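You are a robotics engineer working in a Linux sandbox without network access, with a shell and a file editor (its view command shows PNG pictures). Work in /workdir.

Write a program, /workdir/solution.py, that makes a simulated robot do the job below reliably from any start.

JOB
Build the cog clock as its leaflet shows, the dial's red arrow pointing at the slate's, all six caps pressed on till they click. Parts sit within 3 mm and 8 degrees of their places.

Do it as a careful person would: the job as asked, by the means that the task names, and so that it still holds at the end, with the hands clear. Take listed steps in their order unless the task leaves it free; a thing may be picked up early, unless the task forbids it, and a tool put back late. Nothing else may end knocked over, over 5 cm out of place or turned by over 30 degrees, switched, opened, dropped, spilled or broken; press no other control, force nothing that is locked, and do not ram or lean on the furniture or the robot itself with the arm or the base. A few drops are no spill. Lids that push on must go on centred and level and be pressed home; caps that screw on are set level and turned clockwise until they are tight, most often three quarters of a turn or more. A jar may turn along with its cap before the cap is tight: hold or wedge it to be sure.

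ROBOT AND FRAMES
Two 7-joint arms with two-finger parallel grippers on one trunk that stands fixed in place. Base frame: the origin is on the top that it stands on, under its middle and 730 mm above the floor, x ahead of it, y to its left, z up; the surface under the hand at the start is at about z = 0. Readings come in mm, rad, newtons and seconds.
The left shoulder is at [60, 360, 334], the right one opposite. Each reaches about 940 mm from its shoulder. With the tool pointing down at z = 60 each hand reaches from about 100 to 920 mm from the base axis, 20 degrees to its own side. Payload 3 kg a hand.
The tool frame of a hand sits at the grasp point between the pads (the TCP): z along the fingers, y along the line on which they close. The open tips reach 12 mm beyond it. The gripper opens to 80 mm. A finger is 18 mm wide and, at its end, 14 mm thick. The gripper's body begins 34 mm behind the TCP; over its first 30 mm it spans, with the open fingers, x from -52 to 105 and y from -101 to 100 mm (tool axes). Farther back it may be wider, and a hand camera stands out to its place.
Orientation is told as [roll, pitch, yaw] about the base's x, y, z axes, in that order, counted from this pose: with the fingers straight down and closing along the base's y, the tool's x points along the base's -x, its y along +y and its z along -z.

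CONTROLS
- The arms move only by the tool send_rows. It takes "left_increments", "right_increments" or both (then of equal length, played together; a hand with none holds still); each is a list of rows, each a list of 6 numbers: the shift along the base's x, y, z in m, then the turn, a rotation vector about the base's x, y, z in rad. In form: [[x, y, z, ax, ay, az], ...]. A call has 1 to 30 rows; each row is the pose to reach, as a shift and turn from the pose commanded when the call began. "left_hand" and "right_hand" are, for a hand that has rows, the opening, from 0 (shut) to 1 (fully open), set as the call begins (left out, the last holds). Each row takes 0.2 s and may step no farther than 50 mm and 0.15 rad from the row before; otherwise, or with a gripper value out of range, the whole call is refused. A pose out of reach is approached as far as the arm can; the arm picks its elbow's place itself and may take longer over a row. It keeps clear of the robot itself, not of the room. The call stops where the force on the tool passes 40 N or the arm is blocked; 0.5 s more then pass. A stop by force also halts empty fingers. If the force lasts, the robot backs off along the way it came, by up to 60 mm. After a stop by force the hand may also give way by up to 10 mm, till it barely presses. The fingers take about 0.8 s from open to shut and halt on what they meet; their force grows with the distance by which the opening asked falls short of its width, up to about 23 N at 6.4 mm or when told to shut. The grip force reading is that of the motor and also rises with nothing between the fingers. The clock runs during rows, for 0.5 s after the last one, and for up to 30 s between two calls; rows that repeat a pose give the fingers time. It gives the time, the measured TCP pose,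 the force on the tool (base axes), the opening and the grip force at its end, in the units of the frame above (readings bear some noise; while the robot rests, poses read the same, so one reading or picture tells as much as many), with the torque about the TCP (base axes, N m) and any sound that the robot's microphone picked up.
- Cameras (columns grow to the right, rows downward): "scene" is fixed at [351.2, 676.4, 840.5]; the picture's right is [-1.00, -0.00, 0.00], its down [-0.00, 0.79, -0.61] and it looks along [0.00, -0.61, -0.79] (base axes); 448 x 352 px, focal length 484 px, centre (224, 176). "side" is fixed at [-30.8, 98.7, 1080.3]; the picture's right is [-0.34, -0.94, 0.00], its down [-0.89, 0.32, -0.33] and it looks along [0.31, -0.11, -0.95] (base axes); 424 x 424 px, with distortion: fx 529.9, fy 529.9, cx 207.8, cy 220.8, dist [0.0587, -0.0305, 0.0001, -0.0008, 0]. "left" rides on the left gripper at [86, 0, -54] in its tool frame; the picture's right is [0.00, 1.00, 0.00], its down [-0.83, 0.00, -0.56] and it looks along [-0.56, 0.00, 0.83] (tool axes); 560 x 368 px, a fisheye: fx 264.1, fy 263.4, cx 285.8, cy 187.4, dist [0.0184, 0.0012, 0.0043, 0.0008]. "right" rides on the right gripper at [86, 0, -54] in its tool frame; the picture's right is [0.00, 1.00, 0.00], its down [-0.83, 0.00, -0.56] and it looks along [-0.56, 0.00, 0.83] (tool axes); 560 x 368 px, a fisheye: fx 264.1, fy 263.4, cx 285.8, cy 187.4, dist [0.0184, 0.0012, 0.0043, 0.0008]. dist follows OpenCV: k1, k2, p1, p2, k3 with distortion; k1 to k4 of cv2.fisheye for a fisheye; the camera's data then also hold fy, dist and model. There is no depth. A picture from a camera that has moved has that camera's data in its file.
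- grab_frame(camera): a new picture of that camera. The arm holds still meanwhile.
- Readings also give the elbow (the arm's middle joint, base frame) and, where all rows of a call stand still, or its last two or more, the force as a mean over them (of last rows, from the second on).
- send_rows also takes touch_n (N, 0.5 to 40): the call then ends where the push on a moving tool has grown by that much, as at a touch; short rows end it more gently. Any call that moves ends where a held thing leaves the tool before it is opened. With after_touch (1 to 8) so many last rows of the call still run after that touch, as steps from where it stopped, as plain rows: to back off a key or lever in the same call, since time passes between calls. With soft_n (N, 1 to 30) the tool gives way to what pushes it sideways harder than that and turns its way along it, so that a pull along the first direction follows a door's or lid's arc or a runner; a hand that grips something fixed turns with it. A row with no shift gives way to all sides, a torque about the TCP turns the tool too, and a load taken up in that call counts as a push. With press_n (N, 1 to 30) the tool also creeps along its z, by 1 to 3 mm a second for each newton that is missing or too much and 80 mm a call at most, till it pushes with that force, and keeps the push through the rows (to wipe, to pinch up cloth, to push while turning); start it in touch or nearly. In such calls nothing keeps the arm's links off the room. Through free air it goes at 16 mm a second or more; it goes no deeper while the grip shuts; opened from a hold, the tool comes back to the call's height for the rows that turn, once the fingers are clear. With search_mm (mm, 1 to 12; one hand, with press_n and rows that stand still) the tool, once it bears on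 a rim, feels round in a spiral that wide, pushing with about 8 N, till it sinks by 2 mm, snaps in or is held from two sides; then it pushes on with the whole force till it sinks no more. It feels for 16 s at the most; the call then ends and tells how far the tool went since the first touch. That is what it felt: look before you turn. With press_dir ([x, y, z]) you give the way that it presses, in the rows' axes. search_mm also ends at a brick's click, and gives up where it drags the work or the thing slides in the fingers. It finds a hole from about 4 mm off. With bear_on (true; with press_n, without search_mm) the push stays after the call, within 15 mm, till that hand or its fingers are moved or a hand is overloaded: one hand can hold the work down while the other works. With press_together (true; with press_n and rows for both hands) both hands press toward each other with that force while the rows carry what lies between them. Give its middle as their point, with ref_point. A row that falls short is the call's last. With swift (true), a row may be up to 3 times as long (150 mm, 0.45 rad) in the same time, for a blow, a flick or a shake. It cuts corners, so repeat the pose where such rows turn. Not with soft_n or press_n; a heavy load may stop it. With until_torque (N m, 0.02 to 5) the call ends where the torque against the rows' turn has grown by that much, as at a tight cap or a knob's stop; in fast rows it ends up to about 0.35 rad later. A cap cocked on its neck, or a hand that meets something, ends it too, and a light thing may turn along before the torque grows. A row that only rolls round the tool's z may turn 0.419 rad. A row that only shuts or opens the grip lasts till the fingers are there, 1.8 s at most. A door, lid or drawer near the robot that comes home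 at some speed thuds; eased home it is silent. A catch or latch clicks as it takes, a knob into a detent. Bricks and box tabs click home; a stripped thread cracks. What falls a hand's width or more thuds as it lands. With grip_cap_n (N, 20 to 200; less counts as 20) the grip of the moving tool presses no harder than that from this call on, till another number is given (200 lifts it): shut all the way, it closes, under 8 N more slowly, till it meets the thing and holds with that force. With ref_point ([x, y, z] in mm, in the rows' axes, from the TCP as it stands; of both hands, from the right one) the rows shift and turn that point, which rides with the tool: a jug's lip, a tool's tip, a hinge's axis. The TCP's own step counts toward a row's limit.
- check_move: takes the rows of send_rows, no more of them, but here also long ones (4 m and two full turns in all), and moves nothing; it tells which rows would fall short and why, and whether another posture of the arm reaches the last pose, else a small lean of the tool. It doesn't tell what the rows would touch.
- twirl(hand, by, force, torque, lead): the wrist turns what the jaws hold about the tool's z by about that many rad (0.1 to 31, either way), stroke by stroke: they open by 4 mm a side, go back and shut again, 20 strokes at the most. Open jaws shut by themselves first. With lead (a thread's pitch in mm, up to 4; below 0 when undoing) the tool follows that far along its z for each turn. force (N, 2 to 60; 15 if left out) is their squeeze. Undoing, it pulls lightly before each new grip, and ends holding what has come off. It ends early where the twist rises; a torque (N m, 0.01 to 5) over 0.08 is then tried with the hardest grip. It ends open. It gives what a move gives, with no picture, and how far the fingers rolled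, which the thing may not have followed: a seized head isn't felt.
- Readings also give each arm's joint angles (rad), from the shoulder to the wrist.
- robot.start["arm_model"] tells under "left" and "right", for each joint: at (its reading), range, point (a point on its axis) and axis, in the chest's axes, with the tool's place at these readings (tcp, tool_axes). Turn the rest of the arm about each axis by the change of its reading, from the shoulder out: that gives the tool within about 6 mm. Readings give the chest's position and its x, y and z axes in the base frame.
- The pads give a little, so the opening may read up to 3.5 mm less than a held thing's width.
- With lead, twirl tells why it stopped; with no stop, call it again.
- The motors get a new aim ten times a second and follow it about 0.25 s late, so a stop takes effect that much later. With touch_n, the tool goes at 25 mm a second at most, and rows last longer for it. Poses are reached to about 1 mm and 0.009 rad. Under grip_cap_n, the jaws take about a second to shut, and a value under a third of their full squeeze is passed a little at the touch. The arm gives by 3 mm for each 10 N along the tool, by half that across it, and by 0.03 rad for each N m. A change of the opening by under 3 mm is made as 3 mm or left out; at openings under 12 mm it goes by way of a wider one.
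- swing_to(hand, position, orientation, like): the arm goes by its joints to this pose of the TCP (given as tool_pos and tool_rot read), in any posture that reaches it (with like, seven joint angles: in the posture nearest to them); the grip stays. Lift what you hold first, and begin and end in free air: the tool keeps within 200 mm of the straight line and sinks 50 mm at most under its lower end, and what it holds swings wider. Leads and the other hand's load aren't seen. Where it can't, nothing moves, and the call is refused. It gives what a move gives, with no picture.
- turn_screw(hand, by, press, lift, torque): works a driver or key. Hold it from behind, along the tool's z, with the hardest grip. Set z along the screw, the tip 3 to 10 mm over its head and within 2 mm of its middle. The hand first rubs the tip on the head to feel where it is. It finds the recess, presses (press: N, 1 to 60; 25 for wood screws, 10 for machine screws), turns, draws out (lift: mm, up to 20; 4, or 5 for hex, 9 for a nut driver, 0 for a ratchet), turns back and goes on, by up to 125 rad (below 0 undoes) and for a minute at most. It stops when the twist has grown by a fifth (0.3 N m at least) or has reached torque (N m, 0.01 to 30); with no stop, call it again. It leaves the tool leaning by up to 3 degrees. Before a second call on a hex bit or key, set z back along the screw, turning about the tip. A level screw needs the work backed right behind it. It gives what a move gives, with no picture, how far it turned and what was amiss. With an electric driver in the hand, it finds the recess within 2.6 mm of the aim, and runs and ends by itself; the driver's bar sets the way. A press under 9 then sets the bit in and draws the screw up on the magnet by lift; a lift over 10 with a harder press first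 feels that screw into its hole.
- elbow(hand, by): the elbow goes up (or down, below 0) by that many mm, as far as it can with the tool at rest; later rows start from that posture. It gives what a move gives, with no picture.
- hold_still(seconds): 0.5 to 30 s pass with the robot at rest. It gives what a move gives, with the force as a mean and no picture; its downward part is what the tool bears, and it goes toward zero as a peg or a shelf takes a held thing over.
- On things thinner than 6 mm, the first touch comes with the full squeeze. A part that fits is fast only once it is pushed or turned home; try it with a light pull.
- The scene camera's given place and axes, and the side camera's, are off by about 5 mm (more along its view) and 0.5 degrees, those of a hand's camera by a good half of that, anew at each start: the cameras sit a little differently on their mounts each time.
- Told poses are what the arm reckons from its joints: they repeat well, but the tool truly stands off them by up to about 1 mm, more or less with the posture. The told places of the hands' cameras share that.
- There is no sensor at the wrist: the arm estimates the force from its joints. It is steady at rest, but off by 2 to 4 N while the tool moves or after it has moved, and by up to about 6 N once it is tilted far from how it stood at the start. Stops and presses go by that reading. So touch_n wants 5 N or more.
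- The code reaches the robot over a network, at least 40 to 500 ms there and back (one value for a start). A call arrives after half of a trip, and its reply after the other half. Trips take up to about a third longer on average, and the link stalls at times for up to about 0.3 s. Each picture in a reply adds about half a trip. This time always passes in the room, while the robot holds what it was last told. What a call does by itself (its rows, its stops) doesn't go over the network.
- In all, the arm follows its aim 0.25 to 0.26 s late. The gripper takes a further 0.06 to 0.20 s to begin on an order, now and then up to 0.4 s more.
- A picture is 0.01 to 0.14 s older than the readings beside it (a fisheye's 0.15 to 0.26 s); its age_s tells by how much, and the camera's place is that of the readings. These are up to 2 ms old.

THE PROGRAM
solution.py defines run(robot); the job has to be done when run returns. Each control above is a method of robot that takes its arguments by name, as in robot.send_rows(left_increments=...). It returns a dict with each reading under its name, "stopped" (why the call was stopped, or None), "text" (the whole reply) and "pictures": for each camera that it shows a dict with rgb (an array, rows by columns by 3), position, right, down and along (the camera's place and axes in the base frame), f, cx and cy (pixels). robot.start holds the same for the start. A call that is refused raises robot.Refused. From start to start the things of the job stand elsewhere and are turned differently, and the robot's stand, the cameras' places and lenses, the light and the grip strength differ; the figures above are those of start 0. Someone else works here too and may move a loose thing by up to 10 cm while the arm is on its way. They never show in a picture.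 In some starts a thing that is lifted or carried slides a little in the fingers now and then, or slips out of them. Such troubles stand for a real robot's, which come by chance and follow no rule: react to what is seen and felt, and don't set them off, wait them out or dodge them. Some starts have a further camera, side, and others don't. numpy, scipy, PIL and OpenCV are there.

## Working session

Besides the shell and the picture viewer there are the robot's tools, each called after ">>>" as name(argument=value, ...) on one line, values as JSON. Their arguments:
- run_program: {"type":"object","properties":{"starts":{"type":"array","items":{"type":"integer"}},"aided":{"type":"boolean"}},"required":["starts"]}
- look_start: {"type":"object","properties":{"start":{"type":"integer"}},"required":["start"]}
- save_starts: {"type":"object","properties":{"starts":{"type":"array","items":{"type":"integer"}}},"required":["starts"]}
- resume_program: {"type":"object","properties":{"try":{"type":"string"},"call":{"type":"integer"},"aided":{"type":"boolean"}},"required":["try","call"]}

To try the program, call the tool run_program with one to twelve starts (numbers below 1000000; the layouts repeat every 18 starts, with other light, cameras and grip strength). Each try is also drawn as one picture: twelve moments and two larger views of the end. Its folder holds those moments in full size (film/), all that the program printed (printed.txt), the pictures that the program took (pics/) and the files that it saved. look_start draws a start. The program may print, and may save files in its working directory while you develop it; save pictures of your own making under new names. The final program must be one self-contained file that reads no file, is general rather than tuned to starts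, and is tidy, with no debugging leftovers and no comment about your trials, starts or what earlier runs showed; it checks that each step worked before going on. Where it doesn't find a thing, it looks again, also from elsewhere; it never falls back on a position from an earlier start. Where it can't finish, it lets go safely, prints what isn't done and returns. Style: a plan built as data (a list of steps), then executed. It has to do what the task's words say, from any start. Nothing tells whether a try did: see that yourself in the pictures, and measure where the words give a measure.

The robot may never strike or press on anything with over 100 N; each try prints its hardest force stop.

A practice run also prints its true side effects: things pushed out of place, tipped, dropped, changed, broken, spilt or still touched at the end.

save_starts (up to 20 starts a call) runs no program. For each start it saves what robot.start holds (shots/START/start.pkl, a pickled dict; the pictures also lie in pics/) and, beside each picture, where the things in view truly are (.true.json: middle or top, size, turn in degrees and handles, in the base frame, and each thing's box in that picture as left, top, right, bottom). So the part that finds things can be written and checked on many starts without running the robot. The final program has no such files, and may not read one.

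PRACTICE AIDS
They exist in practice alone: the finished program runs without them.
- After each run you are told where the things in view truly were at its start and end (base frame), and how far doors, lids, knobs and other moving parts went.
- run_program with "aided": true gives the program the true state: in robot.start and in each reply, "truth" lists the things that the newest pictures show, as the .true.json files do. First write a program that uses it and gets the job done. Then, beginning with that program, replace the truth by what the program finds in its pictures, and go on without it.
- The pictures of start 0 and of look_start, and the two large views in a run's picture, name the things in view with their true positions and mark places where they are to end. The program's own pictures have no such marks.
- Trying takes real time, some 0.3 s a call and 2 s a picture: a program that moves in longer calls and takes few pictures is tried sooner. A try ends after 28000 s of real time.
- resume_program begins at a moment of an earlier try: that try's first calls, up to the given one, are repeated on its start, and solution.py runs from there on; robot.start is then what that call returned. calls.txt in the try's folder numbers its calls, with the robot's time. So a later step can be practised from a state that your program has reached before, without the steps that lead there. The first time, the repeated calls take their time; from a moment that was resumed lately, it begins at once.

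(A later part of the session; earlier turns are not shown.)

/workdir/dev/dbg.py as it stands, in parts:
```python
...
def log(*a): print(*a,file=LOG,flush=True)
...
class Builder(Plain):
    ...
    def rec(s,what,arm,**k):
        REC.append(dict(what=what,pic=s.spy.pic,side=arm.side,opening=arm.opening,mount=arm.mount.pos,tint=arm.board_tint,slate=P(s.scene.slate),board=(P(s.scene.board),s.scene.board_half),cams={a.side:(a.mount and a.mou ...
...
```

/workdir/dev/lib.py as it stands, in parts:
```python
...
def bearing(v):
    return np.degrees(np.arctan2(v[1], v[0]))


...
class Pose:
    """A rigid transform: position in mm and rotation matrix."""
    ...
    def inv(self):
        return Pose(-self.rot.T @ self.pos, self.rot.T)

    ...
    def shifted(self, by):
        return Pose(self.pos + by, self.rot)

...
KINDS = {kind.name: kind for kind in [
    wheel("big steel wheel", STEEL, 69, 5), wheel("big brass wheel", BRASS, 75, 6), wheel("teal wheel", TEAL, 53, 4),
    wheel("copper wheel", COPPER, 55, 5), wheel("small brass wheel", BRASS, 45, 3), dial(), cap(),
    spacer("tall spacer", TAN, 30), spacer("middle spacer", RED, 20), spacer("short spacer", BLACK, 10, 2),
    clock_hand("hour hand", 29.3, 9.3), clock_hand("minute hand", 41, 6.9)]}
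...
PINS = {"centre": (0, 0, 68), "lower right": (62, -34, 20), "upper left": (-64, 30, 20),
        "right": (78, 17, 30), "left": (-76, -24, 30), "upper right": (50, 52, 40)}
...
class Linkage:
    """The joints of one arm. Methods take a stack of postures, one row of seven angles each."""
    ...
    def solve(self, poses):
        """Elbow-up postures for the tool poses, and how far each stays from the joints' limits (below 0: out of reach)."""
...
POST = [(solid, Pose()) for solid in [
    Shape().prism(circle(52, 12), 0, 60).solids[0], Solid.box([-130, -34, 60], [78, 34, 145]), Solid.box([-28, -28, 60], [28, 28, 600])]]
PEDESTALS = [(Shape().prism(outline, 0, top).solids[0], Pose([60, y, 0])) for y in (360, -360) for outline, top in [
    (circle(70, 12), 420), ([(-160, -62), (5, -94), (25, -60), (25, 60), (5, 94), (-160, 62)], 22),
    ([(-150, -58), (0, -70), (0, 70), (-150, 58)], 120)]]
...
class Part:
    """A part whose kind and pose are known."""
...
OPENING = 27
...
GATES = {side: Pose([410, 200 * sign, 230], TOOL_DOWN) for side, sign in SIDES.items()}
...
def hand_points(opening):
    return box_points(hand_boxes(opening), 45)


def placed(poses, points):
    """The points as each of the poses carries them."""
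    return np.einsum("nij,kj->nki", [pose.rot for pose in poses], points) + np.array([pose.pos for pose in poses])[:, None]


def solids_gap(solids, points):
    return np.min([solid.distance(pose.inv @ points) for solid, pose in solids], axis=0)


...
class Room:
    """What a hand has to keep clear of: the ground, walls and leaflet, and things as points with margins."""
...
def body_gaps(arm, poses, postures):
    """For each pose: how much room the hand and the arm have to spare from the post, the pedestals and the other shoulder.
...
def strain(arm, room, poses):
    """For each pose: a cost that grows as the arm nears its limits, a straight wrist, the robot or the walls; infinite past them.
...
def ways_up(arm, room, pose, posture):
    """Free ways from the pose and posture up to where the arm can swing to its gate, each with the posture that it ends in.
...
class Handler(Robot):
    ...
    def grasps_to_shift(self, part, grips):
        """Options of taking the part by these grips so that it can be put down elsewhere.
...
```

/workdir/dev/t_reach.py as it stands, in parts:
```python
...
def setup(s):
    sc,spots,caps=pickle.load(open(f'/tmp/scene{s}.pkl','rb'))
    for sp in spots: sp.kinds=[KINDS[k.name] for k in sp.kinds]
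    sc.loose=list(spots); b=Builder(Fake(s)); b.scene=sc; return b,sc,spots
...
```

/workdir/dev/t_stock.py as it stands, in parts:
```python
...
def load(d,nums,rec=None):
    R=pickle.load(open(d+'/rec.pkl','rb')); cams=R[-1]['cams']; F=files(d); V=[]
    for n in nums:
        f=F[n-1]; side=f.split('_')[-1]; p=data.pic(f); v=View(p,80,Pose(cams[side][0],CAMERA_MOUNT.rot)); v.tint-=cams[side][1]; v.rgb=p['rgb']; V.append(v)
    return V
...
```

```bash
cd /workdir && grep -n -A12 "STEP 1090" runs/031_start17/log.txt | cut -c1-220; grep -n -A22 "STEP 889" runs/031_start17/log.txt | cut -c1-200;  grep -n -A26 "STEP 396" runs/031_start17/log.txt | cut -c1-200
```

```text
262:STEP 1090 cap centre t 1720 cpu 212
263- stock 1144 1 slate [318.7, -52.4, 24.0] -89.8
264- examine 1153 p143 [13.9, -196.7, 5.0] 10 -> ('cap', [15.5, -197.2, 6.0], 'tilt 0') 1s
265- take 1153 cap 96 None  0s
266-  # 1154 check (row 15: the arm would meet the robot's body; short by 5.0 mm and 0.0 rad; no clear postur
267-  # 1156 check (row 15: the arm would meet the robot's body; short by 9.0 mm and 0.0 rad; no clear postur
268- take 1157 cap 4320 None  26s
269- take 1157 cap 3960 None  14s
270- push 1157 cap [15.5, -197.2, 6.0] False 0s
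271-FAILED no hand can get at the cap
272-END 1163 p143 t 1834 cpu 259
213:STEP 889 dial centre t 1394 cpu 170
214- examine 904 p110 [286.2, -343.7, 17.0] 10 -> ('dial', [285.8, -343.2, 18.0], 'e[0.8, -1.2, 0.0] tilt 0/0 ey -0.2') 3s
215- take 921 dial 72 ('left', 14.9, 'hub', [0.1, -0.0, 12.3], 'tilt', 12, 'yaw', 180, 'j', [1.0, 0.1, 1.2]) p111 sh0.76 d[0.1, -0.3] 2s
216-  load 926 p112 firm sh0.76 net396 d[-0.9, -0.1, -0.4] r[-0.8, -0.1] e[1.3, -0.4, -0.0] tilt 1/1 ey -8.8 | -60
217-  slate sh0.85 d[0.8, 0.0, 0.4] yaw -89.6 tilt 0.3
218-  entry 930 True nudge,brink 0 [0.1, -0.6] at [-0.1, -0.4] depth 4.0 left
219-  seated 934 0.8 
220-  slate sh0.87 d[-0.3, -0.0, 0.1] yaw -89.6 tilt 0.3
221-  confirm 935 p113 sh0.69 d[0.2, -0.3, -0.3] dyaw 8.8 e[1.0, -0.9, -0.1] tilt 0/0 ey 0.1
222-  slate sh0.87 d[-0.3, 0.4, 0.8] yaw -89.8 tilt 0.1
223-  confirm 943 p114 sh0.74 d[-0.1, -0.4, -0.2] dyaw 7.4 e[0.7, -0.8, 0.5] tilt 0/0 ey -1.4
224-  TROUBLE the dial does not sit right
225- take 953 dial 72 ('left', 14.9, 'hub', [0.0, -0.0, 12.0], 'tilt', 0, 'yaw', -83, 'j', [0.2, -0.0, 2.5]) p115 sh0.74 d[-0.8, 0.1] 4s
226-  load 958 p116 firm sh0.73 net358 d[0.8, -0.1, -0.4] r[0.0, -0.7] e[1.1, -1.2, -0.3] tilt 0/1 ey -2.0 | -57
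227-  slate sh0.95 d[0.3, -0.5, 0.8] yaw -89.7 tilt 0.1
228-  # 962 send_rows {'touch_n': 10} [317.8, -53.2, 108.8] F [-3.3, 1.5, 0.1] w 14.9 touch 
229-  entry 963 False nudge,brink 0 [-0.3, 0.0] at [1.0, -0.5] depth 2.0 left
230-  load 965 p117 firm sh0.71 net352 d[0.0, 0.0, -0.0] r[0.2, -1.7] e[0.4, -0.4, -0.1] tilt 0/1 ey 0.2 | -56
231-  slate sh0.95 d[-0.1, 0.2, 0.6] yaw -89.7 tilt 0.1
232-  # 968 send_rows {'touch_n': 10} [317.9, -53.7, 108.8] F [-2.2, 1.6, 0.7] w 14.9 touch 
233-  entry 969 False nudge,brink -1 [-0.9, -0.2] at [0.1, -0.2] depth 1.6 left
234-  load 971 p118 firm sh0.67 net294 d[-0.1, 0.1, 0.1] r[1.0, -1.4] e[0.9, -0.8, -0.3] tilt 1/2 ey 1.3 | -66
235-  slate sh0.94 d[0.1, 0.2, 0.5] yaw -89.7 tilt 0.1
89:STEP 396 short spacer right t 660 cpu 121
90- examine 411 p53 [178.2, 111.0, 17.0] 10 -> ('short spacer', [179.2, 110.8, 17.0], 'e[1.3, -1.2, 0.0] tilt 0/0 ey 0.0') 3s
91- take 419 short spacer 96 ('left', 14.5, 'hub', [-0.2, -0.0, 12.5], 'tilt', 25, 'yaw', -30, 'j', [0.1, 0.1, 2.8]) p54 sh0.67 d[0.3, 0.3] 0s
92-  load 424 p55 firm sh0.48 net18 d[0.7, -0.1, 0.1] r[0.0, 0.0] e[1.5, -1.5, -0.5] tilt 0/0 ey 0.0 | -3
93-  slate sh0.94 d[-0.0, -0.6, 0.8] yaw -90.1 tilt 0.0
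94-  entry 427 False nudge,brink 0 [-0.1, -0.2] at [0.4, -0.0] depth 3.0 left
95-  load 429 p56 firm sh0.48 net22 d[0.2, 0.1, 0.0] r[0.0, -0.0] e[1.6, -1.0, -0.1] tilt 0/2 ey 0.0 | 2
96-  slate sh0.93 d[0.2, -0.3, 0.6] yaw -90.1 tilt 0.0
97-  entry 434 True nudge,brink -1 [-1.1, 0.2] at [-2.2, 0.3] depth 3.8 left
98-  # 435 send_rows {'touch_n': 12} [339.6, -135.9, 63.3] F [-0.3, 1.3, 5.0] w 14.5 touch 
99-  # 436 send_rows {'touch_n': 12} [339.6, -136.0, 63.0] F [0.4, 0.5, 2.0] w 14.5 touch 
100-  # 437 send_rows {'touch_n': 8} [339.6, -136.0, 63.0] F [0.0, 0.5, 1.9] w 14.5 touch 
101-  seated 439 22.9 
102-  slate sh0.92 d[-0.3, 0.1, 0.5] yaw -90.1 tilt 0.1
103-  confirm 440 p57 sh0.31 d[0.1, -0.1, 18.2] dyaw 0.0 e[-0.4, -0.3, -6.3] tilt 0/27 ey 0.0
104-  slate sh0.81 d[0.4, 0.1, 0.2] yaw -90.1 tilt 0.3
105-  confirm 448 p58 sh0.34 d[0.4, 0.3, 21.8] dyaw 0.0 e[0.6, 0.1, -2.7] tilt 0/27 ey 0.0
106-  TROUBLE the short spacer does not sit right
107- take 457 short spacer 96 ('left', 14.9, 'hub', [0.2, -0.0, 9.5], 'tilt', 0, 'yaw', 120, 'j', [0.4, 0.1, 2.2]) p59 sh0.46 d[-1.5, -1.0] 2s
108-  load 460 p60 firm sh0.16 net-18 d[-1.7, -0.0, -0.1] r[0.0, -0.0] e[-1.0, 0.9, -4.4] tilt 0/15 ey 0.0 | -5
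109-  slate sh0.81 d[0.6, 0.5, -0.0] yaw -89.8 tilt 0.2
110-  entry 463 True nudge,brink 0 [-0.2, 0.1] at [0.3, -0.1] depth 5.2 left
111-  # 464 send_rows {'touch_n': 12} [334.6, -129.0, 59.6] F [-1.7, 0.9, 1.7] w 14.9 touch 
112-  # 465 send_rows {'touch_n': 12} [334.5, -128.8, 58.8] F [-2.8, 2.3, 1.0] w 14.9 touch 
113-  # 466 send_rows {'touch_n': 8} [334.5, -128.8, 58.8] F [-2.7, 2.1, 0.9] w 14.9 touch 
114-  seated 468 20.3 
115-  slate sh0.82 d[-0.1, -0.1, 0.0] yaw -89.7 tilt 0.3
```

```bash
cd /workdir && for d in runs/02[5-9]_* runs/03[01]_*; do awk -v d=$(basename $d) '/^STEP/{s=$3" "$4" "$5} /^ take/{t=$0; sub(/.*hub/,"",t); sub(/.j.,.*/,"",t)} /entry/{e=e" "$3"/"$(NF-1)} /seated/{ if ($3>3 || e ~ /False/) print d,s,t,e,"short",$3; e=""}' $d/log.txt; done | tr -d "'," | cut -c1-170; cat dev/src/25_catalogue.py | sed -n 1,137p
```

```text
025_start4 small brass wheel  [0.5 -0.0 10.2] tilt 0 yaw -82   False/3.1 True/4.7 short 0.1
025_start4 cap upper right  [-0.4 0.0 10.6] tilt 12 yaw 165   True/3.9 short 3.2
025_start9 copper wheel left  [0.2 0.0 9.9] tilt 0 yaw -34   False/1.1 True/4.2 short -0.4
026_start0 small brass wheel  [-0.0 -0.0 12.6] tilt 12 yaw -34   False/2.9 False/3.1 False/3.1 True/5.7 short 0.1
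026_start10 short spacer left  [-0.5 0.0 12.8] tilt 25 yaw -32   False/3.3 True/4.8 short -0.3
026_start12 big brass wheel  [0.3 -0.0 10.4] tilt 15 yaw -47   False/2.8 False/2.9 True/4.3 short 0.4
026_start12 middle spacer upper  [0.3 0.0 7.2] tilt 12 yaw -90   False/2.8 True/4.3 short -0.1
026_start12 teal wheel right  [0.3 -0.0 9.6] tilt 0 yaw 17   False/3.2 True/4.3 short -0.3
026_start12 cap lower right  [-0.2 0.0 10.4] tilt 12 yaw 73   True/4.2 short 3.4
026_start2 dial centre t  [-0.0 0.0 12.3] tilt 12 yaw 35   False/1.4 False/-0.2 True/3.7 short 0.8
027_start1 cap lower right  [-0.3 -0.0 10.0] tilt 12 yaw 75   True/4.2 short 3.8
027_start10 big steel wheel  [0.2 -0.0 12.5] tilt 9 yaw 15   False/3.1 True/4.4 short 0.0
027_start10 big brass wheel  [0.1 -0.0 10.5] tilt 0 yaw -39   False/3.1 False/2.8 True/4.4 short 0.5
027_start10 short spacer left  [0.0 -0.0 12.7] tilt 25 yaw -15   False/1.9 False/0.5 False/1.0 True/4.1 short 0.3
029_start0 copper wheel left  [0.1 -0.0 12.3] tilt 12 yaw 30   False/1.5 True/4.3 short -0.4
029_start0 dial centre t  [-0.2 0.0 10.6] tilt 0 yaw 109   False/-0.4 False/2.2 True/4.3 short -1.5
029_start10 big brass wheel  [0.4 -0.0 10.5] tilt 0 yaw 36   False/3.2 False/3.3 True/3.3 short -0.2
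029_start10 small brass wheel  [-0.1 0.0 10.3] tilt 0 yaw 19   True/4.5 short 9.0
029_start10 minute hand centre  [-0.6 -0.0 10.5] tilt 12 yaw 143   False/2.0 True/3.7 short 0.5
029_start10 cap centre t  [0.4 -0.0 11.0] tilt 25 yaw 12   True/4.8 short 3.2
029_start5 big steel wheel  [0.2 0.0 10.9] tilt 0 yaw 62   False/2.9 True/4.0 short 0.5
029_start5 short spacer right  [-0.1 -0.0 12.5] tilt 28 yaw -89   False/3.1 False/3.2 True/3.9 short -0.1
029_start5 cap lower right  [0.6 -0.0 11.9] tilt 25 yaw -30   True/4.1 short 3.1
029_start5 cap left t  [0.1 -0.0 11.1] tilt 12 yaw 12   False/-0.8 False/0.7 True/4.2 short 3.6
029_start9 cap lower right  [-0.4 -0.0 10.7] tilt 12 yaw -1   True/4.5 short 3.4
029_start9 hour hand centre  [0.3 -0.0 11.4] tilt 12 yaw -70   False/3.2 True/5.0 short -0.2
030_start13 big brass wheel  [-0.2 0.0 10.5] tilt 0 yaw 80   False/2.6 True/3.5 short -0.2
030_start13 short spacer left  [0.2 -0.0 12.8] tilt 25 yaw 1   False/3.0 True/3.7 short -0.3
030_start13 copper wheel left  [-0.0 -0.0 12.2] tilt 12 yaw -16   False/3.2 True/5.0 short -0.3
030_start6 copper wheel left  [0.4 -0.0 12.5] tilt 12 yaw -12   False/3.2 True/4.4 short -0.1
030_start6 cap upper right  [0.3 0.0 11.0] tilt 10 yaw -179   True/4.0 short 3.1
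030_start7 tall spacer centre  [0.7 0.0 16.7] tilt 25 yaw 91   False/1.4 True/4.9 short -0.9
030_start8 short spacer left  [-0.0 -0.0 10.8] tilt 12 yaw 15   False/3.0 True/3.4 short -0.3
031_start15 short spacer left  [0.6 0.0 10.9] tilt 12 yaw 122   True/5.8 short 21.5
031_start16 short spacer right  [-0.1 -0.0 12.3] tilt 25 yaw -30   True/3.3 short 21.0
031_start16 small brass wheel  [0.3 -0.0 10.9] tilt 0 yaw 30   False/2.8 True/3.7 short 0.0
031_start16 minute hand centre  [-0.1 -0.0 11.9] tilt 25 yaw -11   False/2.5 True/3.9 short -0.5
031_start17 big brass wheel  [-0.4 0.0 12.7] tilt 12 yaw -6   False/3.0 True/5.9 short 0.3
031_start17 middle spacer upper  [-0.6 -0.0 14.1] tilt 25 yaw 2   False/1.6 False/2.1 True/4.2 short 0.5
031_start17 short spacer right  [-0.2 -0.0 12.5] tilt 25 yaw -30   False/3.0 True/3.8 short 22.9
031_start17 short spacer right  [0.2 -0.0 9.5] tilt 0 yaw 120   True/5.2 short 20.3
031_start17 teal wheel right  [0.2 -0.0 12.5] tilt 12 yaw 5   False/3.2 True/4.3 short -0.0
031_start17 small brass wheel  [-0.1 0.0 12.9] tilt 12 yaw -38   False/2.8 False/2.1 True/5.3 short 0.5
031_start17 dial centre t  [0.0 -0.0 12.0] tilt 0 yaw -83   False/2.0 False/1.6 True/4.0 short 0.6
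# ---------------------------------------------------------------- the kit

BOARD_TOP, SLATE_TOP = 12.0, 24.0
SLATE_HALF = np.array([118.0, 85.0])
BORE, DISC, BLADE = 2.8, 3.0, 1.5


@dataclass(frozen=True)
class Colour:
    """The tints that a material shows, measured from the board's: a line from dull to full, and a margin."""
    dull: tuple
    full: tuple
    margin: float
    dark: bool = False

    def likeness(self, tint):
        span = np.subtract(self.full, self.dull)
        share = np.clip((tint - self.dull) @ span / (span @ span), 0, 1)
        miss = np.linalg.norm(tint - self.dull - share[..., None] * span, axis=-1)
        return 1 / (1 + (miss / self.margin) ** 4)


BRASS = Colour((0.0, -0.3), (0.25, -1.2), 0.13)
COPPER = Colour((0.25, -0.18), (0.8, -0.55), 0.14)
TEAL = Colour((-0.6, 0.03), (-1.6, 0.1), 0.15)
RED = Colour((0.35, 0.03), (1.3, 0.0), 0.14)
TAN = Colour((0.02, -0.17), (0.2, -0.45), 0.11)
STEEL = Colour((-0.14, 0.04), (-0.22, 0.08), 0.09)
PEARL = Colour((-0.1, -0.03), (-0.2, -0.02), 0.08)
CREAM = Colour((-0.13, -0.06), (-0.17, -0.1), 0.09)
BLACK = Colour((-0.12, 0.03), (-0.24, 0.06), 0.11, dark=True)


@dataclass(frozen=True, eq=False)
class Kind:
    """A sort of part. Its frame lies in the middle of its foot, with z along the bore."""
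    name: str
    family: str
    colour: Colour
    shape: Shape
    hull: np.ndarray
    height: float
    hub: float
    period: float
    count: int = 1

    @property
    def core(self):
        return Z * self.height / 2

    @cached_property
    def reach(self):
        return np.linalg.norm(self.hull[:, :2], axis=1).max()

    @property
    def brim(self):
        """The points of the hull that stand out from the hub."""
        return self.hull[np.linalg.norm(self.hull[:, :2], axis=1) > self.hub + 0.5]


def drum(radius, low, high, spacing=3.0):
    """Points on the side of a cylinder."""
    ring = circle(radius, max(16, round(2 * np.pi * radius / spacing)))
    return np.vstack([np.c_[ring, [z] * len(ring)] for z in np.linspace(low, high, round((high - low) / spacing) + 1)])


def disc(radius):
    return np.vstack([drum(r, 0, DISC) for r in np.arange(radius, 9, -4)])


def hub(radius, height):
    return Shape().prism(circle(radius), 0, height).paint(circle(BORE, 12), height).paint(circle(BORE, 12), 0, -Z)


def wheel(name, colour, diameter, spokes):
    shape, rim, pitch = hub(8, 12), diameter / 2 - 7.5, 2 * np.pi / spokes
    for k in range(spokes):
        arc = np.linspace((k + 1) * pitch - np.arcsin(2 / rim), k * pitch + np.arcsin(2 / rim), round(rim * pitch / 4))
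        t, r = np.r_[(k + 0.5) * pitch, arc], np.r_[2 / np.sin(pitch / 2), [rim] * len(arc)]
        shape.prism(np.c_[r * np.cos(t), r * np.sin(t)], 0, DISC, convex=False)
    return Kind(name, "wheel", colour, shape, np.vstack([drum(8, 0, 12), disc(diameter / 2)]), 12, 8, 360 / spokes)


def dial():
    shape = hub(8, 12).prism(circle(44, 48), 0, DISC).paint(circle(40, 48), DISC, style=Shape.DARK_LINE)
    shape.paint([(-5.8, 13.2), (5.8, 13.2), (0, 24.5)], DISC)
    return Kind("dial", "dial", CREAM, shape, np.vstack([drum(8, 0, 12), disc(44)]), 12, 8, 360)


def spacer(name, colour, height, count=1):
    return Kind(name, "spacer", colour, hub(7.9, height), drum(8, 0, height), height, 8, 0, count)


def cap():
    shape = Shape().stack(circle(8.05), [(1, 0), (1, 7.5), (0.93, 9.2), (0.72, 10.7), (0.41, 11.6), (0.05, 12)])
    return Kind("cap", "cap", PEARL, shape.paint(circle(BORE, 12), 0, -Z), drum(8, 0, 12), 12, 8, 0, 6)


def clock_hand(name, length, width):
    blade = np.array([(-1.6, 5), (1.6, 5), (width / 2, 0.67 * length), (0, length), (-width / 2, 0.67 * length)])
    shape = hub(7.5, 9).prism(blade, 0, BLADE)
    rim = np.vstack([np.linspace(a, b, 9) for a, b in zip(blade[1:], np.roll(blade, -1, axis=0)[1:])])
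    hull = np.vstack([drum(7.5, 0, 9), *(np.c_[rim, [z] * len(rim)] for z in (0, BLADE))])
    return Kind(name, "hand", BLACK, shape, hull, 9, 7.5, 360)


KINDS = {kind.name: kind for kind in [
    wheel("big steel wheel", STEEL, 69, 5), wheel("big brass wheel", BRASS, 75, 6), wheel("teal wheel", TEAL, 53, 4),
    wheel("copper wheel", COPPER, 55, 5), wheel("small brass wheel", BRASS, 45, 3), dial(), cap(),
    spacer("tall spacer", TAN, 30), spacer("middle spacer", RED, 20), spacer("short spacer", BLACK, 10, 2),
    clock_hand("hour hand", 29.3, 9.3), clock_hand("minute hand", 41, 6.9)]}
DISCS = [kind for kind in KINDS.values() if kind.family in ("wheel", "dial")]
SMALL = [kind for kind in KINDS.values() if kind not in DISCS]

# The slate's pins: x, y and height in the slate's frame, whose y points along the red arrow.
PINS = {"centre": (0, 0, 68), "lower right": (62, -34, 20), "upper left": (-64, 30, 20),
        "right": (78, 17, 30), "left": (-76, -24, 30), "upper right": (50, 52, 40)}


def rounded(half, radius):
    corner = circle(radius, 16)
    return np.vstack([corner[np.arange(4 * k, 4 * k + 5) % 16] + (np.array(half) - radius) * sign
                      for k, sign in enumerate([(1, 1), (-1, 1), (-1, -1), (1, -1)])])


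def slate_shape():
    shape = Shape(3.0).paint(rounded((111.1, 78.15), 9), 0, style=Shape.LIGHT_LINE).paint([(-8.5, 62.3), (0, 77.5), (8.5, 62.3)], 0)
    for x, y, height in PINS.values():
        for u in circle(2.5, 16):
            faces = [turn(Z, half) @ [*unit(u), 0] for half in (-11.25, 11.25)]
            shape.edge([x + u[0], y + u[1], 3], [x + u[0], y + u[1], height - 5], *faces, Shape.SMOOTH)
    return shape


SLATE = slate_shape()
```

```bash
cd /workdir && grep -B12 -A4 "seated 247" runs/031_start15/log.txt | cut -c1-200; grep -B12 -A4 "seated 310" runs/031_start16/log.txt | cut -c1-200; grep -A14 "STEP .* short spacer" runs/030_start6/log.txt | grep -E "entry|#|seated|take"| cut -c1-160; sed -n 240,250p runs/031_start15/calls.txt
```

```text
  seated 196 0.4 
  slate sh0.92 d[0.1, -0.0, 1.5] yaw -172.2 tilt 0.3
  confirm 197 p28 sh0.72 d[0.3, 0.1, 1.4] dyaw 0.0 e[0.1, -0.7, 2.8] tilt 0/0 ey 0.0
STEP 197 short spacer left t 335 cpu 21
 examine 222 p30 [208.5, 217.1, 17.0] 10 -> ('short spacer', [207.2, 216.9, 17.0], 'e[1.2, -0.1, 0.0] tilt 0/0 ey 0.0') 4s
 take 235 short spacer 96 ('right', 15.0, 'hub', [0.6, 0.0, 10.9], 'tilt', 12, 'yaw', 122, 'j', [0.6, 0.1, 2.1]) p31 sh0.48 d[-0.3, 0.0] 1s
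  load 239 p32 firm sh0.50 net28 d[-1.8, 0.0, -0.1] r[0.1, 0.0] e[0.2, -1.1, 0.1] tilt 1/0 ey 0.0 | -9
  slate sh0.66 d[0.5, 1.0, 0.3] yaw -172.2 tilt 0.2
  entry 242 True nudge,brink 0 [-0.1, 0.2] at [-0.0, -0.2] depth 5.8 right
  # 243 send_rows {'touch_n': 12} [449.9, 70.5, 61.0] F [-0.3, 2.1, 0.3] w 15.0 touch 
  # 244 send_rows {'touch_n': 12} [449.9, 70.5, 60.8] F [-0.1, 2.9, -1.0] w 15.0 touch 
  # 245 send_rows {'touch_n': 8} [449.9, 70.5, 60.9] F [-0.1, 2.9, -0.9] w 15.0 touch 
  seated 247 21.5 
  slate sh0.65 d[0.0, -0.0, 0.4] yaw -172.3 tilt 0.2
  confirm 248 p33 sh0.36 d[-0.0, -0.0, 0.8] dyaw 0.0 e[0.9, 0.5, 1.3] tilt 0/0 ey 0.0
STEP 248 short spacer right t 420 cpu 27
 examine 267 p35 [283.5, 384.2, 5.0] 10 -> ('short spacer', [283.8, 384.0, 8.2], 'e[1.8, 0.0, 0.2] tilt 87/90 ey 0.0') 5s
  seated 261 0.1 
  slate sh0.92 d[-0.1, -0.2, 0.1] yaw -89.6 tilt 0.1
  confirm 262 p36 sh0.37 d[-0.0, -0.1, 1.0] dyaw 0.0 e[0.3, -1.3, 1.3] tilt 0/0 ey 0.0
STEP 262 short spacer right t 383 cpu 51
 examine 277 p38 [153.0, 196.9, 5.0] 10 -> ('short spacer', [152.4, 195.9, 5.0], 'e[0.5, -2.1, 0.0] tilt 0/0 ey 0.0') 4s
 take 295 short spacer 96 ('right', 14.8, 'hub', [-0.1, -0.0, 12.3], 'tilt', 25, 'yaw', -30, 'j', [0.6, 0.1, 2.2]) p39 sh0.61 d[-0.3, 0.1] 1s
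  load 300 p40 firm sh0.43 net13 d[1.3, -0.0, 0.1] r[-0.0, -0.0] e[0.3, -2.1, 0.4] tilt 0/0 ey 0.0 | -10
  slate sh0.93 d[-0.9, -1.2, 1.1] yaw -89.8 tilt 0.3
  entry 305 True nudge,brink 0 [-0.5, 0.3] at [-0.4, 0.9] depth 3.3 right
  # 306 send_rows {'touch_n': 12} [388.5, -85.9, 61.0] F [-0.7, -0.5, 0.8] w 14.8 touch 
  # 307 send_rows {'touch_n': 12} [388.5, -85.9, 60.7] F [-0.8, -0.6, 0.4] w 14.8 touch 
  # 308 send_rows {'touch_n': 8} [388.4, -85.9, 60.7] F [-0.9, -0.5, 1.0] w 14.8 touch 
  seated 310 21.0 
  slate sh0.93 d[0.3, 0.1, 1.0] yaw -89.9 tilt 0.2
  confirm 311 p41 sh0.61 d[0.0, 0.1, -0.5] dyaw 0.0 e[0.6, -2.0, 0.7] tilt 0/0 ey 0.0
STEP 311 teal wheel right t 446 cpu 57
 examine 326 p43 [436.4, -179.8, 17.0] 10 -> ('teal wheel', [436.9, -180.4, 18.0], 'e[-0.1, -1.4, 0.0] tilt 0/0 ey 0.4') 2s
 take 223 short spacer 96 ('right', 14.4, 'hub', [-0.1, -0.0, 12.5], 'tilt', 25, 'yaw', -2, 'j', [0.7, 0.3, 1.9]) p31 sh0.70 d[0.4, -0.1] 0s
  entry 231 True nudge,brink 0 [0.2, -0.1] at [0.3, 0.5] depth 4.3 right
  # 233 send_rows {'touch_n': 8} [334.9, -146.2, 41.1] F [0.2, 1.8, 0.0] w 14.4 touch 
  seated 235 0.4 
 take 303 short spacer 96 ('right', 14.4, 'hub', [-0.0, -0.0, 13.1], 'tilt', 0, 'yaw', -1, 'j', [0.6, -0.0, 2.1]) p40 sh0.54 d[0.8, 0.2] 1s
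  entry 311 True nudge,brink 0 [0.1, 0.0] at [0.2, -0.1] depth 4.4 right
  seated 315 0.2 
 take 343 teal wheel 72 ('right', 14.8, 'hub', [-0.1, 0.0, 12.3], 'tilt', 12, 'yaw', 26, 'j', [0.2, 0.0, 2.6]) p45 sh0.79 d[0.0, 0.3] 1s
240 405.8 s send_rows
241 409.6 s send_rows
242 411.1 s send_rows
243 412.9 s send_rows
244 414.4 s send_rows
245 416.2 s send_rows
246 418.1 s send_rows
247 419.9 s send_rows
248 420.3 s grab_frame
249 421.5 s check_move
250 423.4 s send_rows
```

```bash
cd /workdir/dev && grep -n "BODY_BOXES" -B12 -A8 src/30_vision.py | head -60; cat > t_p7.py <<'EOF'
from t_reach import *
import glob,re
np.set_printoptions(precision=1)
for d in sorted(glob.glob('/workdir/runs/02[5-9]_*')+glob.glob('/workdir/runs/03*')):
    R=pickle.load(open(d+'/rec.pkl','rb')); shorts=[float(l.split()[2]) for l in open(d+'/log.txt') if l.startswith('  seated')]
    P=[r for r in R if r['what']=='push' and r['ok']]
    if len(P)!=len(shorts): continue
    for r,sh in zip(P,shorts):
        if r['step'][0]!='short spacer': continue
        end=Pose(*r['end']).shifted(sh*Z); slate=Pose(*r['slate'])
        print(d[-11:],r['step'][1],r['side'],sh,'tilt',round(180-end.tilt),{k[:7]:(end.inv@(slate@v)).round().tolist() for k,v in PINS.items() if np.linalg.norm((end.inv@(slate@v))[:2])<95})
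EOF
timeout 100 python t_p7.py | cut -c1-200
```

```text
6-
7-def mirrored_boxes(low, high, opening):
8-    """A box on one finger, given from the pad's face outward, and its twin on the other finger."""
9-    low, high = np.add(low, Y * opening / 2), np.add(high, Y * opening / 2)
10-    return [(low, high), (np.array([low[0], -high[1], low[2]]), np.array([high[0], -low[1], high[2]]))]
11-
12-
13-def finger_boxes(opening):
14-    pieces = [([-9, 0, -6], [9, 14, 12]), ([-9, 5, -14], [9, 21, -6]), ([-10, 9, -22], [10, 26, -14]), ([-10.5, 3, -34], [10.5, 26.5, -22])]
15-    return [box for low, high in pieces for box in mirrored_boxes(low, high, opening)]
16-
17-
18:BODY_BOXES = [(np.array(low), np.array(high)) for low, high in [
19-    ([-19, -101, -46], [19, 101, -34]), ([-32, -104, -105], [32, 104, -46]), ([-52, -23, -88], [-28, 23, -45]),
20-    ([20, -15, -105], [105, 15, -61]), ([78, -15, -82], [97, 15, -50]), ([-46, -46, -210], [46, 46, -105])]]
21-
22-
23-def sample(image, pixels, kind=cv2.INTER_LINEAR):
24-    pixels = np.ascontiguousarray(pixels, np.float32)
25-    grid = pixels if pixels.ndim == 3 else pixels[:, None]
26-    values = cv2.remap(image, grid, None, kind, borderMode=cv2.BORDER_REPLICATE)
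--
39-        self.tool = Pose(picture["position"], Rotation.from_matrix(axes).as_matrix()) @ CAMERA_MOUNT.inv
40-        self.pose = self.tool @ mount
41-        self.opening, self.mask = opening, None
42-        self.focal = np.array([picture["f"], picture["fy"]])
43-        self.centre = np.array([picture["cx"], picture["cy"]])
44-        self.lens = np.r_[picture["dist"][::-1], 1]
45-        rgb = np.asarray(picture["rgb"], np.float32)
46-        self.size = np.array(rgb.shape[1::-1])
47-        logs = np.log(cv2.GaussianBlur(rgb, (0, 0), 0.7) + 4)
48-        self.tint = np.dstack([logs[..., 0] - logs[..., 1], logs[..., 2] - logs[..., 1]])
49-        self.light = logs.mean(axis=2)
50-        self.slopes = self.colour_slopes(rgb)
51:        self.blockers = [(Solid.box(*box), self.tool) for box in finger_boxes(opening) + BODY_BOXES[:1]]
52-
53-    @staticmethod
54-    def colour_slopes(rgb):
55-        """Gradients of brightness and of two colour contrasts, relative to the brightness around."""
56-        around = cv2.GaussianBlur(rgb, (0, 0), 6.0) + 14
57-        smooth = cv2.GaussianBlur(rgb, (0, 0), 0.6)
58-        mix = np.array([[1 / 3, 1 / 3, 1 / 3], [2, -2, 0], [0, -1.4, 1.4]], np.float32)
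59-        return [(cv2.Scharr(smooth, -1, dx, 1 - dx, scale=1 / 32) / around) @ mix.T for dx in (1, 0)]
/025_start4 left left -0.0 tilt 12 {'centre': [70.0, 54.0, -39.0], 'upper l': [55.0, -16.0, 7.0], 'left': [5.0, -0.0, -14.0]}
/025_start4 right left 1.2 tilt 12 {'centre': [-39.0, -59.0, -60.0], 'lower r': [-48.0, 12.0, -13.0], 'right': [6.0, -0.0, -12.0], 'upper r': [24.0, -42.0, -18.0]}
/025_start9 left left -0.3 tilt 25 {'centre': [48.0, 76.0, -34.0], 'upper l': [55.0, 12.0, 22.0], 'left': [10.0, -0.0, -10.0]}
/025_start9 right right 0.0 tilt 12 {'centre': [50.0, 71.0, -44.0], 'lower r': [56.0, 2.0, 7.0], 'right': [5.0, -0.0, -14.0], 'upper r': [-18.0, 36.0, -29.0]}
/026_start0 left right 1.4 tilt 25 {'centre': [48.0, 76.0, -33.0], 'upper l': [55.0, 12.0, 23.0], 'left': [10.0, -0.0, -8.0]}
/026_start0 right right -0.5 tilt 25 {'lower r': [31.0, -45.0, 11.0], 'right': [10.0, -0.0, -10.0], 'upper r': [30.0, 41.0, -12.0]}
026_start10 left left -0.3 tilt 25 {'centre': [48.0, 76.0, -34.0], 'upper l': [55.0, 12.0, 22.0], 'left': [10.0, 0.0, -10.0]}
026_start12 left left -0.0 tilt 0 {'centre': [-44.0, -67.0, -54.0], 'upper l': [-57.0, 3.0, -6.0], 'left': [-1.0, 0.0, -16.0]}
026_start12 right left -0.1 tilt 25 {'lower r': [50.0, -25.0, 19.0], 'right': [11.0, 0.0, -10.0], 'upper r': [11.0, 45.0, -21.0]}
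/026_start2 left left 0.3 tilt 12 {'centre': [-44.0, -53.0, -64.0], 'upper l': [-48.0, 17.0, -15.0], 'left': [6.0, -0.0, -14.0]}
/026_start2 right left -0.3 tilt 12 {'centre': [-54.0, -43.0, -65.0], 'lower r': [-45.0, 25.0, -14.0], 'right': [4.0, -0.0, -14.0], 'upper r': [11.0, -45.0, -23.0]}
/027_start0 left right -0.5 tilt 25 {'centre': [47.0, 76.0, -35.0], 'upper l': [55.0, 12.0, 21.0], 'left': [10.0, -0.0, -10.0]}
/027_start0 right right -0.5 tilt 25 {'lower r': [31.0, -45.0, 11.0], 'right': [10.0, -0.0, -10.0], 'upper r': [30.0, 41.0, -12.0]}
/027_start1 left right -0.2 tilt 0 {'centre': [-59.0, -54.0, -53.0], 'upper l': [-53.0, 17.0, -5.0], 'left': [-0.0, 0.0, -15.0]}
/027_start1 right right 0.1 tilt 12 {'centre': [-77.0, -43.0, -37.0], 'lower r': [-48.0, 24.0, 6.0], 'right': [-4.0, -0.0, -14.0], 'upper r': [-1.0, -45.0, -25.0]}
027_start10 left right 0.3 tilt 25 {'centre': [49.0, 76.0, -34.0], 'upper l': [56.0, 12.0, 22.0], 'left': [12.0, 0.0, -9.0]}
/027_start9 left right -0.1 tilt 25 {'upper l': [40.0, -41.0, 15.0], 'left': [11.0, 0.0, -9.0]}
/027_start9 right right -0.1 tilt 12 {'centre': [49.0, 71.0, -43.0], 'lower r': [56.0, 2.0, 7.0], 'right': [6.0, -0.0, -14.0], 'upper r': [-18.0, 36.0, -29.0]}Traceback (most recent call last):
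  File "/workdir/dev/t_p7.py", line 5, in <module>
    R=pickle.load(open(d+'/rec.pkl','rb')); shorts=[float(l.split()[2]) for l in open(d+'/log.txt') if l.startswith('  seated')]
                  ~~~~^^^^^^^^^^^^^^^^^^^
FileNotFoundError: [Errno 2] No such file or directory: '/workdir/runs/028_start3/rec.pkl'
```

```bash
cd /workdir/dev && sed -i "s#glob.glob('/workdir/runs/02\[5-9\]_\*')+glob.glob('/workdir/runs/03\*')#glob.glob('/workdir/runs/031*')#" t_p7.py && timeout 100 python t_p7.py | cut -c1-200; cat pics.py | head -20
```

```text
031_start14 left left -0.4 tilt 12 {'centre': [-45.0, -54.0, -63.0], 'upper l': [-49.0, 17.0, -15.0], 'left': [5.0, 0.0, -14.0]}
031_start14 right left -0.9 tilt 25 {'lower r': [49.0, -25.0, 18.0], 'right': [10.0, -0.0, -11.0], 'upper r': [10.0, 45.0, -22.0]}
031_start15 left right 21.5 tilt 12 {'centre': [-78.0, -37.0, -15.0], 'upper l': [-45.0, 30.0, 27.0], 'left': [-1.0, 0.0, 7.0]}
031_start15 right left -0.2 tilt 12 {'centre': [50.0, 71.0, -43.0], 'lower r': [56.0, 2.0, 7.0], 'right': [6.0, -0.0, -14.0], 'upper r': [-18.0, 36.0, -29.0]}
031_start16 left left 0.1 tilt 12 {'centre': [-44.0, -54.0, -63.0], 'upper l': [-48.0, 17.0, -15.0], 'left': [5.0, 0.0, -13.0]}
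031_start16 right right 21.0 tilt 25 {'centre': [80.0, 43.0, 3.0], 'lower r': [42.0, -25.0, 38.0], 'right': [3.0, -0.0, 9.0], 'upper r': [3.0, 44.0, -2.0]}
031_start17 left left 0.1 tilt 12 {'centre': [-44.0, -54.0, -63.0], 'upper l': [-48.0, 17.0, -15.0], 'left': [6.0, 0.0, -14.0]}
031_start17 right left 22.9 tilt 25 {'centre': [79.0, 43.0, 5.0], 'lower r': [41.0, -25.0, 40.0], 'right': [2.0, 0.0, 11.0], 'upper r': [2.0, 45.0, -0.0]}
031_start17 right left 20.3 tilt 0 {'centre': [-66.0, -43.0, -33.0], 'lower r': [-47.0, 25.0, 15.0], 'right': [1.0, 0.0, 5.0], 'upper r': [6.0, -44.0, -5.0]}
import sys,cv2,numpy as np,glob
# pics.py dir n n n ... : contact sheet of the program's pictures (rotated so that the fingers are at the top)
d=sys.argv[1]; ims=[]
for n in sys.argv[2:]:
    f=sorted((f for f in glob.glob(f'{d}/pics/*.png') if '/000_' not in f),key=lambda f:int(f.split('/')[-1].split('_')[0]))[int(n)-1]; im=cv2.imread(f); im=(255*(im/255.)**0.75).astype(np.uint8)
    cv2.putText(im,f.split('/')[-1],(4,16),0,0.5,(0,255,255),1,cv2.LINE_AA); ims.append(im)
c=min(3,len(ims))
while len(ims)%c: ims.append(ims[0]*0)
cv2.imwrite('/workdir/view/a.png',np.vstack([np.hstack(ims[i:i+c]) for i in range(0,len(ims),c)]))
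```

```bash
cd /workdir/dev && cat > t_p5.py <<'EOF'
from t_reach import *
np.set_printoptions(precision=2)
def parts(arm,poses,postures):
    hand, balls = placed(poses, hand_points(OPENING)), arm.linkage.balls(postures)
    berth = np.hypot(hand[..., 0] - 60, np.abs(hand[..., 1]) - 360) - np.interp(hand[..., 2], (10, 45, 150, 200), (88, 101, 101, 90))
    hp=solids_gap(POST,hand)[0]
    return f"post-hand {hp.min():.0f}@{hand_points(OPENING)[hp.argmin()].round()} post-arm {(solids_gap(POST,balls)-Linkage.RADII)[0][3:].round()} berth {berth.min():.0f} ped {solids_gap(PEDESTALS,hand).min():.0f} ped-arm {(solids_gap(PEDESTALS, balls[:, 4:]) - Linkage.RADII[4:]).min():.0f}"
if __name__=='__main__':
  b,sc,spots=setup(17); part=Part(KINDS['cap'],Pose([15.5,-197.2,0])); sc.loose=[part]; room=Room(sc)
  opts=list(b.grasps_to_shift(part,steady_holds)); arm=b.arms[1]; arm.aim=GATES[arm.side]; arm.opening=80
  E=[o[1] for o in opts]; Q,S=arm.linkage.solve(E); G=body_gaps(arm,E,Q); ok=(Q[:,0]<1.6)&(S>0.02); n=0
  for i in np.argsort(-np.where(ok,G,-999))[:60]:
    w=opts[i][2](arm)
    if w:
        n+=1; q=arm.linkage.solve(w[-1:])[0]; r=next(ways_up(arm,room,w[0],arm.linkage.solve(w[:1])[0][0]),None)
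        print(round(G[i]),round(180-w[0].tilt),round(bearing(-w[0].rot[:,0])),(w[-1].inv@part.middle).round(),q[0],bool(r),strain(arm,room,[*w,w[-1].shifted(25*Z)]).round(),parts(arm,w[-1:],q))
        if n>13: break
EOF
timeout 300 python t_p5.py | head -30; sed -n 1,12p ../dev/x_glide.py; ls x_*
```

```text
-1 15 155 [ 0. 26. 10.] [ 1.56  0.21  0.01  3.01 -1.42  0.24  0.29] False [ inf  inf  inf 175.  inf] post-hand 15@[ -32. -104.  -46.] post-arm [133.  69. 142.  55.  53.] berth 5 ped 20 ped-arm -1
-2 15 160 [ 0. 26. 10.] [ 1.58  0.21  0.01  3.   -1.47  0.25  0.27] False [ inf  inf  inf 189.  inf] post-hand 12@[ -32. -104.  -46.] post-arm [132.  67. 141.  59.  57.] berth -0 ped 18 ped-arm 0
-2 12 -30 [  0. -26.  10.] [ 1.48  0.22  0.02  3.01 -1.53  0.19 -2.73] False [ inf  inf  inf 155.  inf] post-hand 23@[ 32. 104. -76.] post-arm [132.  69. 147.  57.  53.] berth 7 ped 21 ped-arm -2
-5 12 -35 [  0. -26.  10.] [ 1.46  0.22  0.01  3.01 -1.49  0.19 -2.7 ] False [ inf  inf  inf 175.  inf] post-hand 25@[  32.  104. -105.] post-arm [134.  72. 149.  55.  53.] berth 13 ped 23 ped-arm -5
-5 15 165 [ 0. 26. 10.] [ 1.59  0.21  0.01  3.   -1.52  0.25  0.26] False [ inf  inf  inf 211.  inf] post-hand 9@[ -32. -104.  -46.] post-arm [131.  65. 140.  64.  60.] berth -5 ped 17 ped-arm 1
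-5 12 -25 [  0. -13.  10.] [ 1.51  0.22  0.03  3.01 -1.62  0.2  -2.69] False [ inf  inf  inf 186.  inf] post-hand 23@[ 32. 104. -76.] post-arm [134.  72. 151.  72.  68.] berth -4 ped 7 ped-arm -5
-6 40 45 [-3. 26. 12.] [ 1.45  0.24  0.02  3.    0.77  0.63 -0.09] True [ 95.  96. 127. 157.  inf] post-hand 28@[ -32.  104. -105.] post-arm [25. 68. 19. 13. 60.] berth -6 ped 26 ped-arm 62
-8 53 15 [ -6. -26.   8.] [ 1.29  0.36  0.02  2.88  1.12  0.87 -0.1 ] True [ 87.  83. 101.  inf  inf] post-hand 10@[ -32.  104. -105.] post-arm [33. 41.  7. 57. 56.] berth -8 ped 12 ped-arm 68
-8 46 45 [-3. 26. 12.] [ 1.37  0.29  0.03  2.94  0.66  0.73 -0.07] True [ inf  inf  inf  inf 114.] post-hand 25@[ -32.  104. -105.] post-arm [12. 53.  6. 22. 51.] berth 1 ped 28 ped-arm 69
-8 56 20 [ -8. -26.  12.] [ 1.27  0.38  0.03  2.84  0.99  0.92 -0.07] True [inf inf inf inf inf] post-hand 9@[ -32.  104. -105.] post-arm [32. 31.  6. 58. 45.] berth -3 ped 22 ped-arm 74
-8 56 25 [ -8. -26.  11.] [ 1.3   0.38  0.03  2.82  0.93  0.93 -0.06] True [inf inf inf inf inf] post-hand 6@[-32. 104. -46.] post-arm [20. 23.  7. 50. 35.] berth 2 ped 28 ped-arm 84
-8 56 25 [ -8. -13.  11.] [ 1.27  0.38  0.03  2.85  0.91  0.91 -0.07] True [ 98.  inf 102.  inf  inf] post-hand 11@[ -32.  104. -105.] post-arm [26. 34.  6. 55. 47.] berth -8 ped 20 ped-arm 72
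-8 53 20 [ -6. -26.  10.] [ 1.31  0.36  0.03  2.86  1.04  0.87 -0.08] True [inf inf inf inf inf] post-hand 6@[ -32.  104. -105.] post-arm [22. 34.  9. 51. 46.] berth -4 ped 21 ped-arm 72
-8 46 50 [-3. 26. 12.] [ 1.4   0.3   0.03  2.92  0.59  0.73 -0.05] True [ inf  inf  inf  inf 112.] post-hand 21@[ -32.  104. -105.] post-arm [11. 47.  6. 12. 43.] berth 12 ped 30 ped-arm 79
def run(robot):
    b=Builder(robot); b.draw_back(); b.take_stock(); r=np.random.default_rng(1)
    for arm in b.arms:
        n=0
        while n<45:
            goal=Pose([r.uniform(150,520),r.uniform(-330,330),r.uniform(110,150)],tool_rot(r.uniform(0,360),r.choice([0,0,12,25,25,45])))
            room=b.room()
            if not strain(arm,room,[goal])[0]<40 or room.gap([goal],80)<10: continue
            n+=1; t=time.process_time()
            try:
                how='travel' if b.busy is not arm else 'glide' if b.glide(arm,goal,[]) else 'fly'
                if how!='glide': how+=' '+str(b.travel(arm,goal))
x_elbow.py
x_glide.py
x_near.py
x_oracle.py
```

```bash
cd /workdir/dev && sed -i 's/arm=b.arms\[1\]/arm=b.arms[int(sys.argv[1])]/' t_p5.py && timeout 300 python t_p5.py 0 | head -12; cat x_oracle.py; grep -n "check" ../runs/031_start17/log.txt | tail -2
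```

```text
-10 56 10 [ -8. -26.  11.] [1.29 0.68 0.13 2.1  1.29 0.95 0.46] True [76. 94. inf inf inf] post-hand 17@[ 32. 104. -46.] post-arm [63. 18. 12. 72. 65.] berth -10 ped 7 ped-arm 73
-11 53 10 [ -6. -26.   8.] [1.31 0.67 0.13 2.11 1.28 0.89 0.48] True [89. inf inf inf inf] post-hand 17@[ 32. 104. -46.] post-arm [55. 19.  3. 63. 66.] berth -11 ped 5 ped-arm 67
-12 50 5 [ -6. -26.  10.] [1.34 0.67 0.1  2.09 1.17 0.9  0.51] True [inf inf inf inf inf] post-hand 19@[ 32. 104. -46.] post-arm [59. 26. 11. 63. 77.] berth -12 ped 2 ped-arm 61
-13 46 5 [ -3. -26.  11.] [1.37 0.65 0.1  2.1  1.14 0.84 0.55] True [inf inf inf inf inf] post-hand 19@[ 32. 104. -46.] post-arm [52. 25.  5. 64. 77.] berth -13 ped 4 ped-arm 56
-16 53 5 [ -3. -26.  13.] [1.31 0.69 0.1  2.07 1.18 0.95 0.49] True [inf inf inf inf inf] post-hand 21@[ 32. 104. -46.] post-arm [70. 27. 23. 73. 76.] berth -13 ped 3 ped-arm 69
-16 46 0 [ -3. -26.  12.] [1.37 0.66 0.08 2.07 1.06 0.89 0.55] True [inf inf inf inf inf] post-hand 23@[ 32. 104. -46.] post-arm [61. 33. 17. 79. 87.] berth -16 ped 4 ped-arm 54
-16 40 0 [ -3. -26.  11.] [1.42 0.63 0.08 2.1  1.02 0.79 0.6 ] True [inf inf inf inf inf] post-hand 21@[ 32. 104. -46.] post-arm [47. 29.  3. 79. 87.] berth -16 ped 9 ped-arm 54
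-16 50 0 [ -6. -26.  10.] [1.35 0.68 0.08 2.05 1.09 0.95 0.52] True [inf inf inf inf inf] post-hand 23@[ 32. 104. -46.] post-arm [68. 36. 24. 79. 87.] berth -16 ped 2 ped-arm 58
-16 53 0 [ -8. -26.  12.] [1.33 0.7  0.08 2.03 1.1  1.01 0.5 ] True [inf inf inf inf inf] post-hand 24@[ 32. 104. -46.] post-arm [75. 37. 32. 79. 87.] berth -16 ped 3 ped-arm 62
-17 50 10 [ -6. -26.  10.] [1.33 0.65 0.13 2.12 1.26 0.85 0.5 ] True [95. inf inf inf inf] post-hand 16@[ 32. 104. -46.] post-arm [49. 18. -3. 56. 67.] berth -11 ped 5 ped-arm 63
-18 56 15 [ -8. -26.  11.] [1.28 0.66 0.16 2.14 1.38 0.9  0.44] True [68. 80. inf inf inf] post-hand 10@[ -32.  104. -105.] post-arm [52. 10. -4. 66. 55.] berth -7 ped 15 ped-arm 74
-18 40 20 [ -3. -26.  11.] [1.4  0.59 0.16 2.19 1.38 0.58 0.6 ] False [inf inf inf inf inf] post-hand 8@[ -32.  104. -105.] post-arm [ 6. 12. -4. 27. 54.] berth -8 ped 19 ped-arm 69
import pickle,re
def run(robot):
    b=Robot(robot); b.draw_back(); out=[]
    for arm in b.arms:
        arm.swing_to(GATES[arm.side])
        for off in (0,26):
            arm.grip(27+2*off)
            for p in ([59.5,244,6],[155,-299,18]):
                C=[(y,t,o,x,z) for y in range(0,360,8) for t in(-40,-34,-25,-12,0,20,30,40,46,52,57) for o in {off,-off} for x,z in((-6,11),(0,10),(6,11))]
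                P=[looking(np.array(p),tool_rot(y,t),(x,o,z)) for y,t,o,x,z in C]
                q,sl=arm.linkage.solve(P); H=placed(P,hand_points(27+2*off)); B=arm.linkage.balls(q)
                ped=solids_gap(PEDESTALS,H).min(1); post=np.minimum(solids_gap(POST,H).min(1),(solids_gap(POST,B)-Linkage.RADII).min(1))
                rad=np.hypot(H[...,0]-60,np.abs(H[...,1])-360).min(1)
                good=(sl>0.01)&(ped>3)&(post>0)&(H[...,2].min(1)>p[2]-6+0.5)
                for i in [i for i in np.argsort(-rad) if good[i]][:110]:
                    top=P[i].shifted(-30*P[i].axis); mid=top.shifted(Z*60+(GATES[arm.side].pos-top.pos)*(X+Y)*0.15)
                    q1=arm.linkage.solve([mid])[0][0]; way=arm.linkage.poses(between(arm.posture,q1))
                    way=[way[k] for k in np.linspace(0,len(way)-1,13).round().astype(int)[1:]]+[mid.toward(top,s) for s in np.linspace(0,1,9)[1:]]+[top.toward(P[i],s) for s in np.linspace(0,1,11)[1:]]
                    try: text=robot.check_move(**arm.rows(way))['text']
                    except robot.Refused as e: text='REFUSED'+str(e)
                    out.append((arm.side,p,C[i],rad[i],ped[i],post[i],text,[(w.pos,w.rot) for w in way]))
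        arm.grip(80); arm.swing_to(PARKED[arm.side])
    pickle.dump(out,open('map.pkl','wb'))
266:  # 1154 check (row 15: the arm would meet the robot's body; short by 5.0 mm and 0.0 rad; no clear postur
267:  # 1156 check (row 15: the arm would meet the robot's body; short by 9.0 mm and 0.0 rad; no clear postur
```

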